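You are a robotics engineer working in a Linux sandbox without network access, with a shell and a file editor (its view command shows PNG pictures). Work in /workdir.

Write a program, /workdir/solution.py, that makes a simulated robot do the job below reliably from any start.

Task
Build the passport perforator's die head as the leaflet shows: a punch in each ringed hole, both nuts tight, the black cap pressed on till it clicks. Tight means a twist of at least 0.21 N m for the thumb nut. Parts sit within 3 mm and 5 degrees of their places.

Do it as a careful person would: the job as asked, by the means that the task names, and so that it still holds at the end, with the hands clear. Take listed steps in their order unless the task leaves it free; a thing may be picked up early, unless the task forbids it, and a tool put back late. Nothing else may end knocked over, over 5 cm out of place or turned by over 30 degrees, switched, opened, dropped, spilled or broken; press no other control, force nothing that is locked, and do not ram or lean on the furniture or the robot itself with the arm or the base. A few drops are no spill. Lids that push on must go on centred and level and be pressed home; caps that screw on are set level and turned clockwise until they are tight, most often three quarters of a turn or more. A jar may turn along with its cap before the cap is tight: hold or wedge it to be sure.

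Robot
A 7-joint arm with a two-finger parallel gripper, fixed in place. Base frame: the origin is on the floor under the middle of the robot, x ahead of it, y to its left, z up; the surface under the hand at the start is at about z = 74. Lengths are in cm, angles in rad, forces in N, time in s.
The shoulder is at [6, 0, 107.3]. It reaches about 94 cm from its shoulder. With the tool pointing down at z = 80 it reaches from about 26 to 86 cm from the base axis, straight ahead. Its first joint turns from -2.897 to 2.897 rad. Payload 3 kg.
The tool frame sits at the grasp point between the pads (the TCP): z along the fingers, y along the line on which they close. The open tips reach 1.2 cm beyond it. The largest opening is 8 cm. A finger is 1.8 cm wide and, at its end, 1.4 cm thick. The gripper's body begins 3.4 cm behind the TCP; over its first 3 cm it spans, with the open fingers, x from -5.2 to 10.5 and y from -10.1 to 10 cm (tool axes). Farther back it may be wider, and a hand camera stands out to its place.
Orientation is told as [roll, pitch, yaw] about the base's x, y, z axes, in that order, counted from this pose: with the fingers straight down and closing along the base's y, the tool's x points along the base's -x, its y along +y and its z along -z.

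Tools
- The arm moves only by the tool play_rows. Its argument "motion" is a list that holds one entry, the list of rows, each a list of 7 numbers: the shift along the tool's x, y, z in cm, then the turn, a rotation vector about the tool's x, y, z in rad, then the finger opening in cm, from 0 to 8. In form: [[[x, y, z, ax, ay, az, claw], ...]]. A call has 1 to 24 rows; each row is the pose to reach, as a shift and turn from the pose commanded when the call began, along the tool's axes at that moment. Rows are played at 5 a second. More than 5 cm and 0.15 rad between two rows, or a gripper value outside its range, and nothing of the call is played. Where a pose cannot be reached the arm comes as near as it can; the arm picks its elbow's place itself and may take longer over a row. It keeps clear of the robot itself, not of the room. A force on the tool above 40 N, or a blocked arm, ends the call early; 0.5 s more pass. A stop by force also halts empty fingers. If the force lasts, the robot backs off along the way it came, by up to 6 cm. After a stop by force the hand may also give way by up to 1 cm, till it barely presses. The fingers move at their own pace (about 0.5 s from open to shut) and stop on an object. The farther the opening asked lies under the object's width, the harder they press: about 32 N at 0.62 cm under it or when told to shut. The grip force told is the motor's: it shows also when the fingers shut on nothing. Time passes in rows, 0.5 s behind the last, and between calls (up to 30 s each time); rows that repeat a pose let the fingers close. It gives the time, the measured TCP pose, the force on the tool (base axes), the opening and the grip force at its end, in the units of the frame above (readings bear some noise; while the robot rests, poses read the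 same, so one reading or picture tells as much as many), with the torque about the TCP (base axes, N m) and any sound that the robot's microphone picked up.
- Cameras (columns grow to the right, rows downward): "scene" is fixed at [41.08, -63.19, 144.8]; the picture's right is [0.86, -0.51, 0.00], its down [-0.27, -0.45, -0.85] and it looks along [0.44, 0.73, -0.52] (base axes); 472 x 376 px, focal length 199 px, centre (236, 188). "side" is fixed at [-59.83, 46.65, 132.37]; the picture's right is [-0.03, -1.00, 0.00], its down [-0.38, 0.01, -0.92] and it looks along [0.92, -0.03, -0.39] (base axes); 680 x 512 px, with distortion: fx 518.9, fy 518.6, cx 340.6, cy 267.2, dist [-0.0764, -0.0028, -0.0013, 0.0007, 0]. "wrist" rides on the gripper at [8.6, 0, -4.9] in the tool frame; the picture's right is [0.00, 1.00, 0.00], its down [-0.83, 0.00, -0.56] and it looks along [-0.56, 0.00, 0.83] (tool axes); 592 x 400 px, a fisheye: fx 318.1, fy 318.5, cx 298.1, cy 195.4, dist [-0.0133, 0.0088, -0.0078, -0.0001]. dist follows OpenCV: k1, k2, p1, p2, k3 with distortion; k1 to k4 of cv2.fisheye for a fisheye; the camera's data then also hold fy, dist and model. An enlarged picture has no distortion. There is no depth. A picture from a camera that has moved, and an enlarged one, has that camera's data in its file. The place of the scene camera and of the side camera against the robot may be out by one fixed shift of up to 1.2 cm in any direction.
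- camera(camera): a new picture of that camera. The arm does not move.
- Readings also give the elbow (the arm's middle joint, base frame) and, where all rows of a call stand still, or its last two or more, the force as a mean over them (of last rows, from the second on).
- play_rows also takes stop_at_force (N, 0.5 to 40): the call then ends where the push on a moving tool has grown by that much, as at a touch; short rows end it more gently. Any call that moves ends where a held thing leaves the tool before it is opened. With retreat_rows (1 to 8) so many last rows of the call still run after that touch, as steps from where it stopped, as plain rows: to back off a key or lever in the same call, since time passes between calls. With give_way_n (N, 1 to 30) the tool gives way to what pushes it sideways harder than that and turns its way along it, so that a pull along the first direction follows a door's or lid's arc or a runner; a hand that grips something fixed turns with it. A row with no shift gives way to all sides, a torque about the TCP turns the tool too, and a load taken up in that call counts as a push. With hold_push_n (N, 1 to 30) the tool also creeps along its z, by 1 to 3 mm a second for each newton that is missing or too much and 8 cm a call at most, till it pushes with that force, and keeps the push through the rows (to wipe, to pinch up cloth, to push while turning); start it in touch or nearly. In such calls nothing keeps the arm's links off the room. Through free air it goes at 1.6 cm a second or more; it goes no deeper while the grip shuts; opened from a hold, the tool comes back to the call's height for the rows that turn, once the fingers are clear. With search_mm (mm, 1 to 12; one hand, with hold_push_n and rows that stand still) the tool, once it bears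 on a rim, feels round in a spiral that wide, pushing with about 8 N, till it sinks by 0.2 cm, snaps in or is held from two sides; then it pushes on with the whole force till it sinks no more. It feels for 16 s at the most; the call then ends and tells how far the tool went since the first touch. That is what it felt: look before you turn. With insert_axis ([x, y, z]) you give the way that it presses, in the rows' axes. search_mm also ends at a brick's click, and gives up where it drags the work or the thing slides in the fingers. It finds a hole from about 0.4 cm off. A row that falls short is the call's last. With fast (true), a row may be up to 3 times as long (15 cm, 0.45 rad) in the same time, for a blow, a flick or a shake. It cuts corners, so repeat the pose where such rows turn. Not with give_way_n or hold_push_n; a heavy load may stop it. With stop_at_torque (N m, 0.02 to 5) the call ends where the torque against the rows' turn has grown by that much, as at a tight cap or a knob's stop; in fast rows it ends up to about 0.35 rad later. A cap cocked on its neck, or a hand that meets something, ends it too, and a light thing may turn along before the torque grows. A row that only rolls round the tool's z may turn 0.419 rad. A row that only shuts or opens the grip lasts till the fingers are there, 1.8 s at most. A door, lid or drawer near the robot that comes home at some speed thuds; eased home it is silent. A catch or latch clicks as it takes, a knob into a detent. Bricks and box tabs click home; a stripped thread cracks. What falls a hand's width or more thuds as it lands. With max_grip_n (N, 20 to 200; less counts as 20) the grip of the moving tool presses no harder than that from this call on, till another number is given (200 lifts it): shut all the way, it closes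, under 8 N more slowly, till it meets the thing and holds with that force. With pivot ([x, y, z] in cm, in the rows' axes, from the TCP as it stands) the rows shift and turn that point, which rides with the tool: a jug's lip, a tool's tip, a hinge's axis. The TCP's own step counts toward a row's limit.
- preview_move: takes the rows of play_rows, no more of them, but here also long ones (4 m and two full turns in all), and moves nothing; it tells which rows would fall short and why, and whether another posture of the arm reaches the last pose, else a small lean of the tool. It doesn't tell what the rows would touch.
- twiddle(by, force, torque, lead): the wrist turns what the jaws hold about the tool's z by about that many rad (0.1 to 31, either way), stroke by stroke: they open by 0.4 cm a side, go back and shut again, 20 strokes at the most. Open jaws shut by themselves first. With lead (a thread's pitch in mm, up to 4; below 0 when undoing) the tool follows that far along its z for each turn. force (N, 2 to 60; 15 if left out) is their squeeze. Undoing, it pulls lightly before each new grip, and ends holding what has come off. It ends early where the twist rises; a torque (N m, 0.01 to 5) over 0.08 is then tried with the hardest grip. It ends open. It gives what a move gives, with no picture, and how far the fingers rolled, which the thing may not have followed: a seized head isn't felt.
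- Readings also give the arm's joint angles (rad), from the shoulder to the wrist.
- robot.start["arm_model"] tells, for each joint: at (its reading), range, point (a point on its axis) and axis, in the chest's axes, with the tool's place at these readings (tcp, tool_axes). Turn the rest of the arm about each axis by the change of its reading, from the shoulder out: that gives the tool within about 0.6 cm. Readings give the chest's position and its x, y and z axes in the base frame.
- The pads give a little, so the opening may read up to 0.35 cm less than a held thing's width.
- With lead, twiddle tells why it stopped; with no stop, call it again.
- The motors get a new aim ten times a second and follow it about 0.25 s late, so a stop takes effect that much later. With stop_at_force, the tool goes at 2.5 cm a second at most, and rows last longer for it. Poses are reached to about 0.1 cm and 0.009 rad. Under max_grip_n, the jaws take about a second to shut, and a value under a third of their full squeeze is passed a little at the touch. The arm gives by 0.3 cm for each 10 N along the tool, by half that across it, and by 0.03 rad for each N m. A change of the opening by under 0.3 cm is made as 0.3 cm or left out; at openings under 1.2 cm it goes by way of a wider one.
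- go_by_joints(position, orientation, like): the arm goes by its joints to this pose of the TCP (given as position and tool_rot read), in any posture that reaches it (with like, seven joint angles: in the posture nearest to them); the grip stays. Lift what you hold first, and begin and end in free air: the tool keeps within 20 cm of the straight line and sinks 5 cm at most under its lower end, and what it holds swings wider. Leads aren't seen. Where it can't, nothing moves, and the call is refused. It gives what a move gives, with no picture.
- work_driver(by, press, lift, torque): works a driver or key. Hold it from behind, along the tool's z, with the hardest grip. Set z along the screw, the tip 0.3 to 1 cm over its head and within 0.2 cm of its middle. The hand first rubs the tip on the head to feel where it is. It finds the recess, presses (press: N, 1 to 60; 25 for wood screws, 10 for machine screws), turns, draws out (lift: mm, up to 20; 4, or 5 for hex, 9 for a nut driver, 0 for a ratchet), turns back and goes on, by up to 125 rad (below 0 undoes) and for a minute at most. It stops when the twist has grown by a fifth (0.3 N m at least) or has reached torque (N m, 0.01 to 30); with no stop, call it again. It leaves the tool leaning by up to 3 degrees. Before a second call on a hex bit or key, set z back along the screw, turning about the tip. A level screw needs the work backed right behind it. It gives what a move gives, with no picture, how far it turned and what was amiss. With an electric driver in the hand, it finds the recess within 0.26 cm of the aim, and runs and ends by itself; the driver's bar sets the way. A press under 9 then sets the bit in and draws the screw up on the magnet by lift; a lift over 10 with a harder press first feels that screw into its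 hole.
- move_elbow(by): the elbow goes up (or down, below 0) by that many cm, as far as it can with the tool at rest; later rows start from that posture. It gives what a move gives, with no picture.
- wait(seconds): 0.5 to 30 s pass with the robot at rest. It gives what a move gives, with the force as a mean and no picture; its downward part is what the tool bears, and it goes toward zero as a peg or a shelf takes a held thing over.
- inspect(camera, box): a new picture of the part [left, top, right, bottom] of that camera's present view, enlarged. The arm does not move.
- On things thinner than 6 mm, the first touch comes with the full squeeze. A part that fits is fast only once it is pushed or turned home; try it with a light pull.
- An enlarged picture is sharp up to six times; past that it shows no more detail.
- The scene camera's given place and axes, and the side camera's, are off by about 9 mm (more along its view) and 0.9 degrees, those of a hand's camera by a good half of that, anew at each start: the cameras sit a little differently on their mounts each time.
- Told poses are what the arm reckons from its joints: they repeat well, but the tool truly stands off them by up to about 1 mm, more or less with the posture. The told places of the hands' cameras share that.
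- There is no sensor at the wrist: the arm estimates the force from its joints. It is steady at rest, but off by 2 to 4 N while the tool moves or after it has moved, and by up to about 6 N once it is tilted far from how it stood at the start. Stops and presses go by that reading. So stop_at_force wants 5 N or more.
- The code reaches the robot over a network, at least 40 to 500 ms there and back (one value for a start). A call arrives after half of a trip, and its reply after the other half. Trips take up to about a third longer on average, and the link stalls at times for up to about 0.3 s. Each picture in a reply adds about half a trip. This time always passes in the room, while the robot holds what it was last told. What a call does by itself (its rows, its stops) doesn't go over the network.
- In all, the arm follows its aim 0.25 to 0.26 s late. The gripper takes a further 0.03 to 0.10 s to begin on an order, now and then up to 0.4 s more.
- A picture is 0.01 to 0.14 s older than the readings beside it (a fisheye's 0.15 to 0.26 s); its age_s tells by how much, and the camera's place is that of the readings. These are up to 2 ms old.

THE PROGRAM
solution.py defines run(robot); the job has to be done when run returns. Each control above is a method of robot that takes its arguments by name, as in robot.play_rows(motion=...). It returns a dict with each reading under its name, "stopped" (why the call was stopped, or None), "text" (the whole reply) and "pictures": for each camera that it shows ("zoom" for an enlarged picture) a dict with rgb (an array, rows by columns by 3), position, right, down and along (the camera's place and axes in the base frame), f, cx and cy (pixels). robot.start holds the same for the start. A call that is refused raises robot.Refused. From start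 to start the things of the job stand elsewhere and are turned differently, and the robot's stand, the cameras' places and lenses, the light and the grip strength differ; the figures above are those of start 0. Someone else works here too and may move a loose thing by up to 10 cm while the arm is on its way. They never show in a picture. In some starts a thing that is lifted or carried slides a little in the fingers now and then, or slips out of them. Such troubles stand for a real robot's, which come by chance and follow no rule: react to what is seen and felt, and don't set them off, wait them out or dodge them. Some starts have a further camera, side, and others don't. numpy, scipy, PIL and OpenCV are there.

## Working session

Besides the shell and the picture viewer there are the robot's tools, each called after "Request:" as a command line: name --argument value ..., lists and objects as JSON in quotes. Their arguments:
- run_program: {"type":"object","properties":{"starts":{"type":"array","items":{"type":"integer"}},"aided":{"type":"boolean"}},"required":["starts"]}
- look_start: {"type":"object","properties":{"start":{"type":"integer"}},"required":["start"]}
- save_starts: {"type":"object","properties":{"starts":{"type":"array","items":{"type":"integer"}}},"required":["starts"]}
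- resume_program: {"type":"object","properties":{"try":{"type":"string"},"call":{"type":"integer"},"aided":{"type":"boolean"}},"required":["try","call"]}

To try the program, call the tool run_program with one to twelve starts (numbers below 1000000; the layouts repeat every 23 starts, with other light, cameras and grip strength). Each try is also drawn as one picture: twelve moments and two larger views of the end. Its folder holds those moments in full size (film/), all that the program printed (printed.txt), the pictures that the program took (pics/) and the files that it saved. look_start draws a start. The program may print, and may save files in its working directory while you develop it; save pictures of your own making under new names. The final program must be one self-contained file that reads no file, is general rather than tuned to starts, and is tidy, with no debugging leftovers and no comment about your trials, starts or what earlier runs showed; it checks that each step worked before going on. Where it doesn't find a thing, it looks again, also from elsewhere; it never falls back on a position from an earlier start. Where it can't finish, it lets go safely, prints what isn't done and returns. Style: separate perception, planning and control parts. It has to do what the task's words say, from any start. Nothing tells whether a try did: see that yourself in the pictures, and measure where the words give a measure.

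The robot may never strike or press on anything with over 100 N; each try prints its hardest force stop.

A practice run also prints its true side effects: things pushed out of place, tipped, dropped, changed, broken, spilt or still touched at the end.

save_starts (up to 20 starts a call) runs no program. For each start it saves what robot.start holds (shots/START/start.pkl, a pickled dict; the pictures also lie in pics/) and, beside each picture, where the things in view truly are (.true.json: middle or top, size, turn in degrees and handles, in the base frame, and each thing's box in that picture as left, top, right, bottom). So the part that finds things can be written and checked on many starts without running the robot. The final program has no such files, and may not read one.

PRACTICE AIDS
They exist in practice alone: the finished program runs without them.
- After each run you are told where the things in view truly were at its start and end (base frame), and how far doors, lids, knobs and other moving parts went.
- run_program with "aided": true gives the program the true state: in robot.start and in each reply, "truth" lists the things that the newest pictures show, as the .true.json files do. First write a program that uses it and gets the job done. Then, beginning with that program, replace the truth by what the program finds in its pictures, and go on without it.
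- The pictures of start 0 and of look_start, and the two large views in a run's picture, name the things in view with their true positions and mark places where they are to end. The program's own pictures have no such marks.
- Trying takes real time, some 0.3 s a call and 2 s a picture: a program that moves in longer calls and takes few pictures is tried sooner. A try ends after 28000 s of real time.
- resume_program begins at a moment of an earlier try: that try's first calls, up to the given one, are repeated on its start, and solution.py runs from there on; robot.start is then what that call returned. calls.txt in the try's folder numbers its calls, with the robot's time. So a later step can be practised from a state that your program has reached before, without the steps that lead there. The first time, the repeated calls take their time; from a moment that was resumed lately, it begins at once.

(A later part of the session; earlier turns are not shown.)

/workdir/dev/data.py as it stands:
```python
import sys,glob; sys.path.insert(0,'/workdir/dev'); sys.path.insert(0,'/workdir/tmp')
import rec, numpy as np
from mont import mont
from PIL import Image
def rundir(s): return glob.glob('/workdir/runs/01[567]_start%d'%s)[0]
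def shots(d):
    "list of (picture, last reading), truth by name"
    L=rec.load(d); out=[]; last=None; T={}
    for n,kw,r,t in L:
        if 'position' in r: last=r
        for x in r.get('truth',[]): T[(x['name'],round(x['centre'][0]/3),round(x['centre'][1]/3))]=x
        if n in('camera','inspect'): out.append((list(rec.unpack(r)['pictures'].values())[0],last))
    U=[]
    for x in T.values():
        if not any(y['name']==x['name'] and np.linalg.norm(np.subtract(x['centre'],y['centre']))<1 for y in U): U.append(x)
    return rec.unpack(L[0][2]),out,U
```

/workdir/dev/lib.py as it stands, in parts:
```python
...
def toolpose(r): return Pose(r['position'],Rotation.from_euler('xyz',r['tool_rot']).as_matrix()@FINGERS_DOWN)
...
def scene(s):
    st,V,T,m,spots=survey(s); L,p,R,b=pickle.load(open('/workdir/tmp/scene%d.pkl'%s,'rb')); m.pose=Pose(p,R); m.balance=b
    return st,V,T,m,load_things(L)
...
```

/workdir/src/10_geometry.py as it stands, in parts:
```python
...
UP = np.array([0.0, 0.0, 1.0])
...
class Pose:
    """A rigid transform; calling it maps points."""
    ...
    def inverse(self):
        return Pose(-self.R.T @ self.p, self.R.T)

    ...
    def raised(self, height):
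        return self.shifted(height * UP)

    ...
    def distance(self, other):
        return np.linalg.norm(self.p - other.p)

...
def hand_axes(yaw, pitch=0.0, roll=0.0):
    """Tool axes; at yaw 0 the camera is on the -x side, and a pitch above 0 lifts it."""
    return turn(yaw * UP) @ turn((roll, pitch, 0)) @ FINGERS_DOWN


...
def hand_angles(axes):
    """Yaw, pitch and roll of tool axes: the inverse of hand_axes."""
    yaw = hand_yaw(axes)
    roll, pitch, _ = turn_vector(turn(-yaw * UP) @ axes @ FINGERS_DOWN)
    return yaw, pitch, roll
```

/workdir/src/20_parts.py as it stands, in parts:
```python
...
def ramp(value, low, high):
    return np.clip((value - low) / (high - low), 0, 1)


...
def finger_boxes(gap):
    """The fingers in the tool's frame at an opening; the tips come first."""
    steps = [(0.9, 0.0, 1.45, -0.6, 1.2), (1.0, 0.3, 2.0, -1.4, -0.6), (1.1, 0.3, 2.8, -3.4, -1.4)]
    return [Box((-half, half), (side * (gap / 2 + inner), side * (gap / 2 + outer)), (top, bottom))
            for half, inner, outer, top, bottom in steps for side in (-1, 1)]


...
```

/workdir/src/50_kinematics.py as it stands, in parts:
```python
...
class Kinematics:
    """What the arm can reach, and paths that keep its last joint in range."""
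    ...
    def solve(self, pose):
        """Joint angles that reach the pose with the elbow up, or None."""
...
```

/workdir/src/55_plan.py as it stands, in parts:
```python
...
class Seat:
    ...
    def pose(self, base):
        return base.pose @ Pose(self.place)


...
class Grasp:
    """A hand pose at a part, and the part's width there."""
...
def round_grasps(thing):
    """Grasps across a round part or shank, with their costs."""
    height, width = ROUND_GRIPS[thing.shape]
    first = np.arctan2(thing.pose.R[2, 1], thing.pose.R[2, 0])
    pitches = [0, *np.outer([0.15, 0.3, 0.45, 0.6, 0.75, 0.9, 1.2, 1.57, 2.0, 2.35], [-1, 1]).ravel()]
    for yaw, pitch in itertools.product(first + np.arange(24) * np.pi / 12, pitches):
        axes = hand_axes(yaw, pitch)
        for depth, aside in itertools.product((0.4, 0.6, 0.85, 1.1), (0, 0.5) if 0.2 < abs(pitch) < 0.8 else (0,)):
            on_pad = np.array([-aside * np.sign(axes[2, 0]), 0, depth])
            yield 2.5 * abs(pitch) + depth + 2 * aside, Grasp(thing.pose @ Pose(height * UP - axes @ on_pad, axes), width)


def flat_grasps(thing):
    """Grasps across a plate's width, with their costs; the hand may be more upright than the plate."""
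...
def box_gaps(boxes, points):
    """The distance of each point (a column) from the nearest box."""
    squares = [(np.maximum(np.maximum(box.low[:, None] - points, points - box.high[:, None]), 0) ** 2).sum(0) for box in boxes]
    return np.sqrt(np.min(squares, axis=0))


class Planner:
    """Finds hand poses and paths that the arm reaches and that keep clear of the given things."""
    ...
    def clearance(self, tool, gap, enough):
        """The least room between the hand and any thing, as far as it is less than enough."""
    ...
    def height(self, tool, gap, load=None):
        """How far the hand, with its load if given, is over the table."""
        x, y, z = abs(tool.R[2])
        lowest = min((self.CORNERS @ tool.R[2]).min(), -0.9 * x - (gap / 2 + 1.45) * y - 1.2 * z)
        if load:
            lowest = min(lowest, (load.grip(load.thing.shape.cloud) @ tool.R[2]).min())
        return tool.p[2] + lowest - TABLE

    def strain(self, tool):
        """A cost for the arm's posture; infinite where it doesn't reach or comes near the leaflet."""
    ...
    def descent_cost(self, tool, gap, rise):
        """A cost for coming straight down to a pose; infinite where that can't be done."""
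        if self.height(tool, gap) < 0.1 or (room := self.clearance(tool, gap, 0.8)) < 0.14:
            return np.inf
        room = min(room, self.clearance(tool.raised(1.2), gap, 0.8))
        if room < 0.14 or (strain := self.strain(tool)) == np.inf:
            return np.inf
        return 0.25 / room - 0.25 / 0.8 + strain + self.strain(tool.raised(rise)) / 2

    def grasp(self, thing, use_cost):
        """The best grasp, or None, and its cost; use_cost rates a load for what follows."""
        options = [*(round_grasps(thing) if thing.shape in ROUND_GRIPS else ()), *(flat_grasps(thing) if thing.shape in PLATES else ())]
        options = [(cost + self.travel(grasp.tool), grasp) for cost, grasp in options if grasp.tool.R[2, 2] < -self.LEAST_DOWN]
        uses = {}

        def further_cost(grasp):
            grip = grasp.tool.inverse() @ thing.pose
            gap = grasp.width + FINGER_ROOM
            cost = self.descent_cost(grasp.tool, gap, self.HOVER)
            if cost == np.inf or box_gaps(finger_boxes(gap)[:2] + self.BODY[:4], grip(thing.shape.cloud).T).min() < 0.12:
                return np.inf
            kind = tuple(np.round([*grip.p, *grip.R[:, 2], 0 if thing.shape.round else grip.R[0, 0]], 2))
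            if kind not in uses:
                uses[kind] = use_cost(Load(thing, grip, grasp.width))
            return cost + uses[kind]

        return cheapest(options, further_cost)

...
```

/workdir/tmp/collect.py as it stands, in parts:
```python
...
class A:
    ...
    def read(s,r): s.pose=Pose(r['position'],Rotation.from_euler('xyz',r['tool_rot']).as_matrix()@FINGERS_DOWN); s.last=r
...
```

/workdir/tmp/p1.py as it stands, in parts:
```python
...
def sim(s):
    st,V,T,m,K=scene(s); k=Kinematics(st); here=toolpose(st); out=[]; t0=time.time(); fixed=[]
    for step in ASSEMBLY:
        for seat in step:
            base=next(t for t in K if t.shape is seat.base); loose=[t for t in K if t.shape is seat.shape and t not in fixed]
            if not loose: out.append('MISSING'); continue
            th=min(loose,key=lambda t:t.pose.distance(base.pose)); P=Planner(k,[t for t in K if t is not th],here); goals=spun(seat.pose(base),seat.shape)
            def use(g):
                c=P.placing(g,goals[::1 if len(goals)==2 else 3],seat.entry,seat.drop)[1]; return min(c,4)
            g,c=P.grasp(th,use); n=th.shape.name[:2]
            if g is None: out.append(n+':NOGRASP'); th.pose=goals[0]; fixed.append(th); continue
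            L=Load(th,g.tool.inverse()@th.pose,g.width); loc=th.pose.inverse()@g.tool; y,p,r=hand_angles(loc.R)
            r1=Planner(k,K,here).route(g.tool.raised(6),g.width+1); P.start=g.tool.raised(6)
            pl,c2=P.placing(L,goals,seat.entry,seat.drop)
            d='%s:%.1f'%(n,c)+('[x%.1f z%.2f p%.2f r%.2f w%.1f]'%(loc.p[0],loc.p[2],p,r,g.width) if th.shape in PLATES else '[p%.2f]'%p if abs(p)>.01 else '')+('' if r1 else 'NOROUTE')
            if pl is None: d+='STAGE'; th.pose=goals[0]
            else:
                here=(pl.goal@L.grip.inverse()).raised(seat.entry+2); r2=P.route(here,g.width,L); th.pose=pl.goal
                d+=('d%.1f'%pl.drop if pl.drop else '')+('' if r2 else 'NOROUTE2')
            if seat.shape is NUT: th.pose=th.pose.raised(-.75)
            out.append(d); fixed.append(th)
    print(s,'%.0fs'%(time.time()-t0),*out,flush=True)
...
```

```bash
cd /workdir; cat > tmp/p3.py <<'EOF'
import sys; sys.path.insert(0,'/workdir/dev')
from lib import *
for s,sh in((11,CAP),(21,DIE_PLATE)):
    st,V,T,m,K=scene(s); k=Kinematics(st); th=next(t for t in K if t.shape is sh); P=Planner(k,[t for t in K if t is not th],toolpose(st)); out=[]
    for c,g in (round_grasps(th) if sh.round else flat_grasps(th)):
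        if g.tool.R[2,2]>-.55: continue
        h=P.height(g.tool,g.width+1); cl=P.clearance(g.tool,g.width+1,.8)
        if h>0 and (sh is not CAP or k.solve(g.tool) is not None):
            loc=th.pose.inverse()@g.tool; own=box_gaps(finger_boxes(g.width+1)[:2]+P.BODY[:4],loc.inverse()(sh.cloud).T).min()
            out.append((min(h+.04,cl,own),h,cl,own,*loc.p,*hand_angles(loc.R),P.strain(g.tool) if min(h,cl)>0 else 9))
    print(np.array(sorted(out,reverse=True)[:8]))
st,V,T,m,K=scene(12); print([(t.pose.p,K[0].pose.inverse()(t.pose.p)) for t in K if t.shape is PUNCH and K[0].pose.distance(t.pose)<32])
EOF
python tmp/p3.py
```

```text
[[ 0.104  0.459  0.104  0.502 -0.311 -0.538  1.958 -2.094  0.6   -0.     0.496]
 [ 0.048  0.742  0.048  0.502 -0.104 -0.181  2.24  -2.094  0.6   -0.     0.634]
 [ 0.     0.742  0.     0.502 -0.208 -0.     2.24   3.142  0.6   -0.     9.   ]
 [ 0.     0.742  0.     0.5   -0.147 -0.147  2.24  -2.356  0.6   -0.     9.   ]
 [ 0.     0.742  0.     0.5   -0.201 -0.054  2.24  -2.88   0.6   -0.     9.   ]
 [ 0.     0.742  0.     0.5   -0.181 -0.104  2.24  -2.618  0.6   -0.     9.   ]
 [ 0.     0.704  0.     0.502 -0.384 -0.     2.196  3.142  0.75   0.     9.   ]
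 [ 0.     0.704  0.     0.5   -0.271 -0.271  2.196 -2.356  0.75  -0.     9.   ]]
[[ 0.103  0.063  0.292  0.338  3.5   -0.     1.109 -3.127 -0.148 -0.196  0.051]
 [ 0.103  0.063  0.292  0.338  3.5   -0.     1.109  0.015  0.148  0.196  0.028]
 [ 0.103  0.063  0.273  0.362  3.5   -0.     0.988  3.142 -0.    -0.195  0.019]
 [ 0.103  0.063  0.273  0.362  3.5   -0.     0.988 -0.    -0.     0.195  0.   ]
 [ 0.102  0.062  0.276  0.338  3.     0.     1.109 -3.127 -0.148 -0.196  0.049]
 [ 0.102  0.062  0.276  0.338  3.     0.     1.109  0.015  0.148  0.196  0.031]
 [ 0.101  0.061  0.272  0.362  3.     0.     0.988  3.142 -0.    -0.195  0.008]
 [ 0.101  0.061  0.272  0.362  3.     0.     0.988 -0.    -0.     0.195  0.   ]]
[(array([29.968, 37.716, 74.   ]), array([  6.306, -18.656, -10.771])), (array([29.376, 28.258, 74.   ]), array([ 13.082, -24.394, -14.084])), (array([37.195, 31.104, 74.   ]), array([ 16.034, -17.657, -10.194]))]
```

```bash
cd /workdir; python - <<'EOF'
s=open('src/55_plan.py').read()
a=s.index('        if self.height(tool, gap) < 0.1 or'); b=s.index('    def grasp(')
s=s[:a]+'''        height = self.height(tool, gap)
        if height < 0.04 or (room := self.clearance(tool, gap, 0.8)) < 0.06:
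            return np.inf
        room = min(room, *(self.clearance(tool.raised(lift), gap, 0.8) for lift in (1.2, rise / 2, rise)))
        if room < 0.06 or (strain := self.strain(tool)) == np.inf:
            return np.inf
        return 0.25 / room - 0.25 / 0.8 + 2 * ramp(height, 0.11, 0.04) + strain + self.strain(tool.raised(rise)) / 2

'''+s[b:]
s=s.replace('''    for yaw, pitch in itertools.product(first + np.arange(24) * np.pi / 12, pitches):
        axes = hand_axes(yaw, pitch)
''','''    rolls = (0, -0.15, 0.15) if thing.shape in (SPRING, NUT, CAP) else (0,)
    for yaw, pitch, roll in itertools.product(first + np.arange(24) * np.pi / 12, pitches, rolls):
        axes = hand_axes(yaw, pitch, roll)
''').replace("yield 2.5 * abs(pitch) + depth + 2 * aside, Grasp(thing.pose @ Pose(height * UP - axes @ on_pad, axes), width)","cost = 2.5 * abs(pitch) + 12 * abs(roll) + depth + 2 * aside\n            yield cost, Grasp(thing.pose @ Pose(height * UP - axes @ on_pad, axes), width)")
open('src/55_plan.py','w').write(s)
s=open('tmp/p1.py').read()
s=s.replace("'[p%.2f]'%p if abs(p)>.01","'[p%.2f r%.2f]'%(p,r) if abs(p)+abs(r)>.01")
open('tmp/p1.py','w').write(s)
EOF
export OMP_NUM_THREADS=1 OPENBLAS_NUM_THREADS=1; (timeout 570 python tmp/p1.py 11 12 13 1 6 > tmp/o1 2>&1 & timeout 570 python tmp/p1.py 14 21 22 8 9 > tmp/o2 2>&1; wait); cat tmp/o1 tmp/o2 | sed 's/ r-\?0.00//g; s/ p-\?0.00//g; s/ w5.6//g; s/pu:1.[0-2]d0.9 //g; s/sp:1.[2-5]d1.5 //g'
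```

```text
11 10s di:1.9[x-1.0 z1.33]d0.4 pu:0.7[x-0.0 z1.33] pu:1.6[p-0.15]d0.9 pu:1.4d0.8 ba:1.0[x-0.0 z2.00 w1.6] th:0.5 th:0.4 ca:5.9[p0.60]
12 21s di:3.0[x2.5 z1.33]d0.4 pu:0.7[x0.0 z1.33] pu:1.5[p0.15]d0.9 pu:2.3[p0.30]d1.1 pu:1.0NOROUTEd0.9NOROUTE2 pu:1.2d0.8 ba:4.3[x-0.1 z2.34 p0.60 w1.6] th:0.5 th:0.4 ca:0.7
13 15s di:3.4[x1.5 z1.40 r0.05]d0.6 sp:2.1[p-0.30]d1.5 pu:1.4[x2.0 z1.33] pu:1.7d0.6 pu:1.2d0.8 ba:2.1[x-0.3 z2.20 p-0.30 w1.6] th:0.4 th:0.4 ca:0.8
1 19s di:6.5[x0.0 z0.50 r-0.30]STAGE pu:2.4[x-3.5 z1.33] pu:1.7d0.6 pu:2.7[p0.45]d0.9 ba:0.9[x-0.0 z2.00 w1.6] th:0.4 th:0.4 ca:0.8
6 15s di:7.3[x1.5 z0.69 r0.27]STAGE sp:2.5[p-0.30]d1.3 pu:1.3[x2.0 z1.33] pu:1.1d0.8 pu:1.4d0.8 ba:2.9[x-0.3 z2.20 p-0.30 w1.6] th:0.4 th:0.4 ca:0.8
14 18s di:2.8[x2.5 z1.33]d0.4 pu:0.8[x0.0 z1.33] pu:1.5[p0.15]d0.9 pu:2.5[p-0.45]d1.2 pu:2.2[p-0.30]d1.1 pu:1.2d0.8 ba:4.4[x-0.2 z2.34 p0.60 w1.6] th:2.1[p0.30] th:0.4 ca:0.8
21 13s di:9.3[x0.5 z0.99 r0.19]STAGE pu:0.8[x0.0 z1.33] pu:1.7d0.6 pu:1.7d0.6 pu:1.3d0.8 ba:1.0[x-0.0 z2.00 w1.6] th:0.4 th:1.2[p-0.15] ca:0.8
22 21s di:6.5[x0.0 z0.58 r0.27]STAGE pu:0.8[x0.0 z1.33] pu:2.0[p-0.15]d0.9 pu:3.0[p0.45]d1.1 ba:1.2[x0.0 z2.00 w1.6] th:0.4 MISSING ca:0.8
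8 13s di:7.1[x0.0 z0.50 r0.34]STAGE pu:0.8[x-0.0 z1.33] pu:1.5[p0.15]d0.9 pu:4.9[p-0.60]d0.8 ba:0.9[x0.0 z2.00 w1.6] th:0.6 th:0.5 ca:0.8
9 14s di:8.0[x-1.0 z1.62 p0.75]STAGE sp:2.2[p-0.30]d1.5 pu:1.0[x-1.0 z1.33] pu:1.7d0.6 pu:1.2d0.8 ba:0.9[x0.0 z2.00 w1.6] th:0.4 MISSING ca:0.8
```

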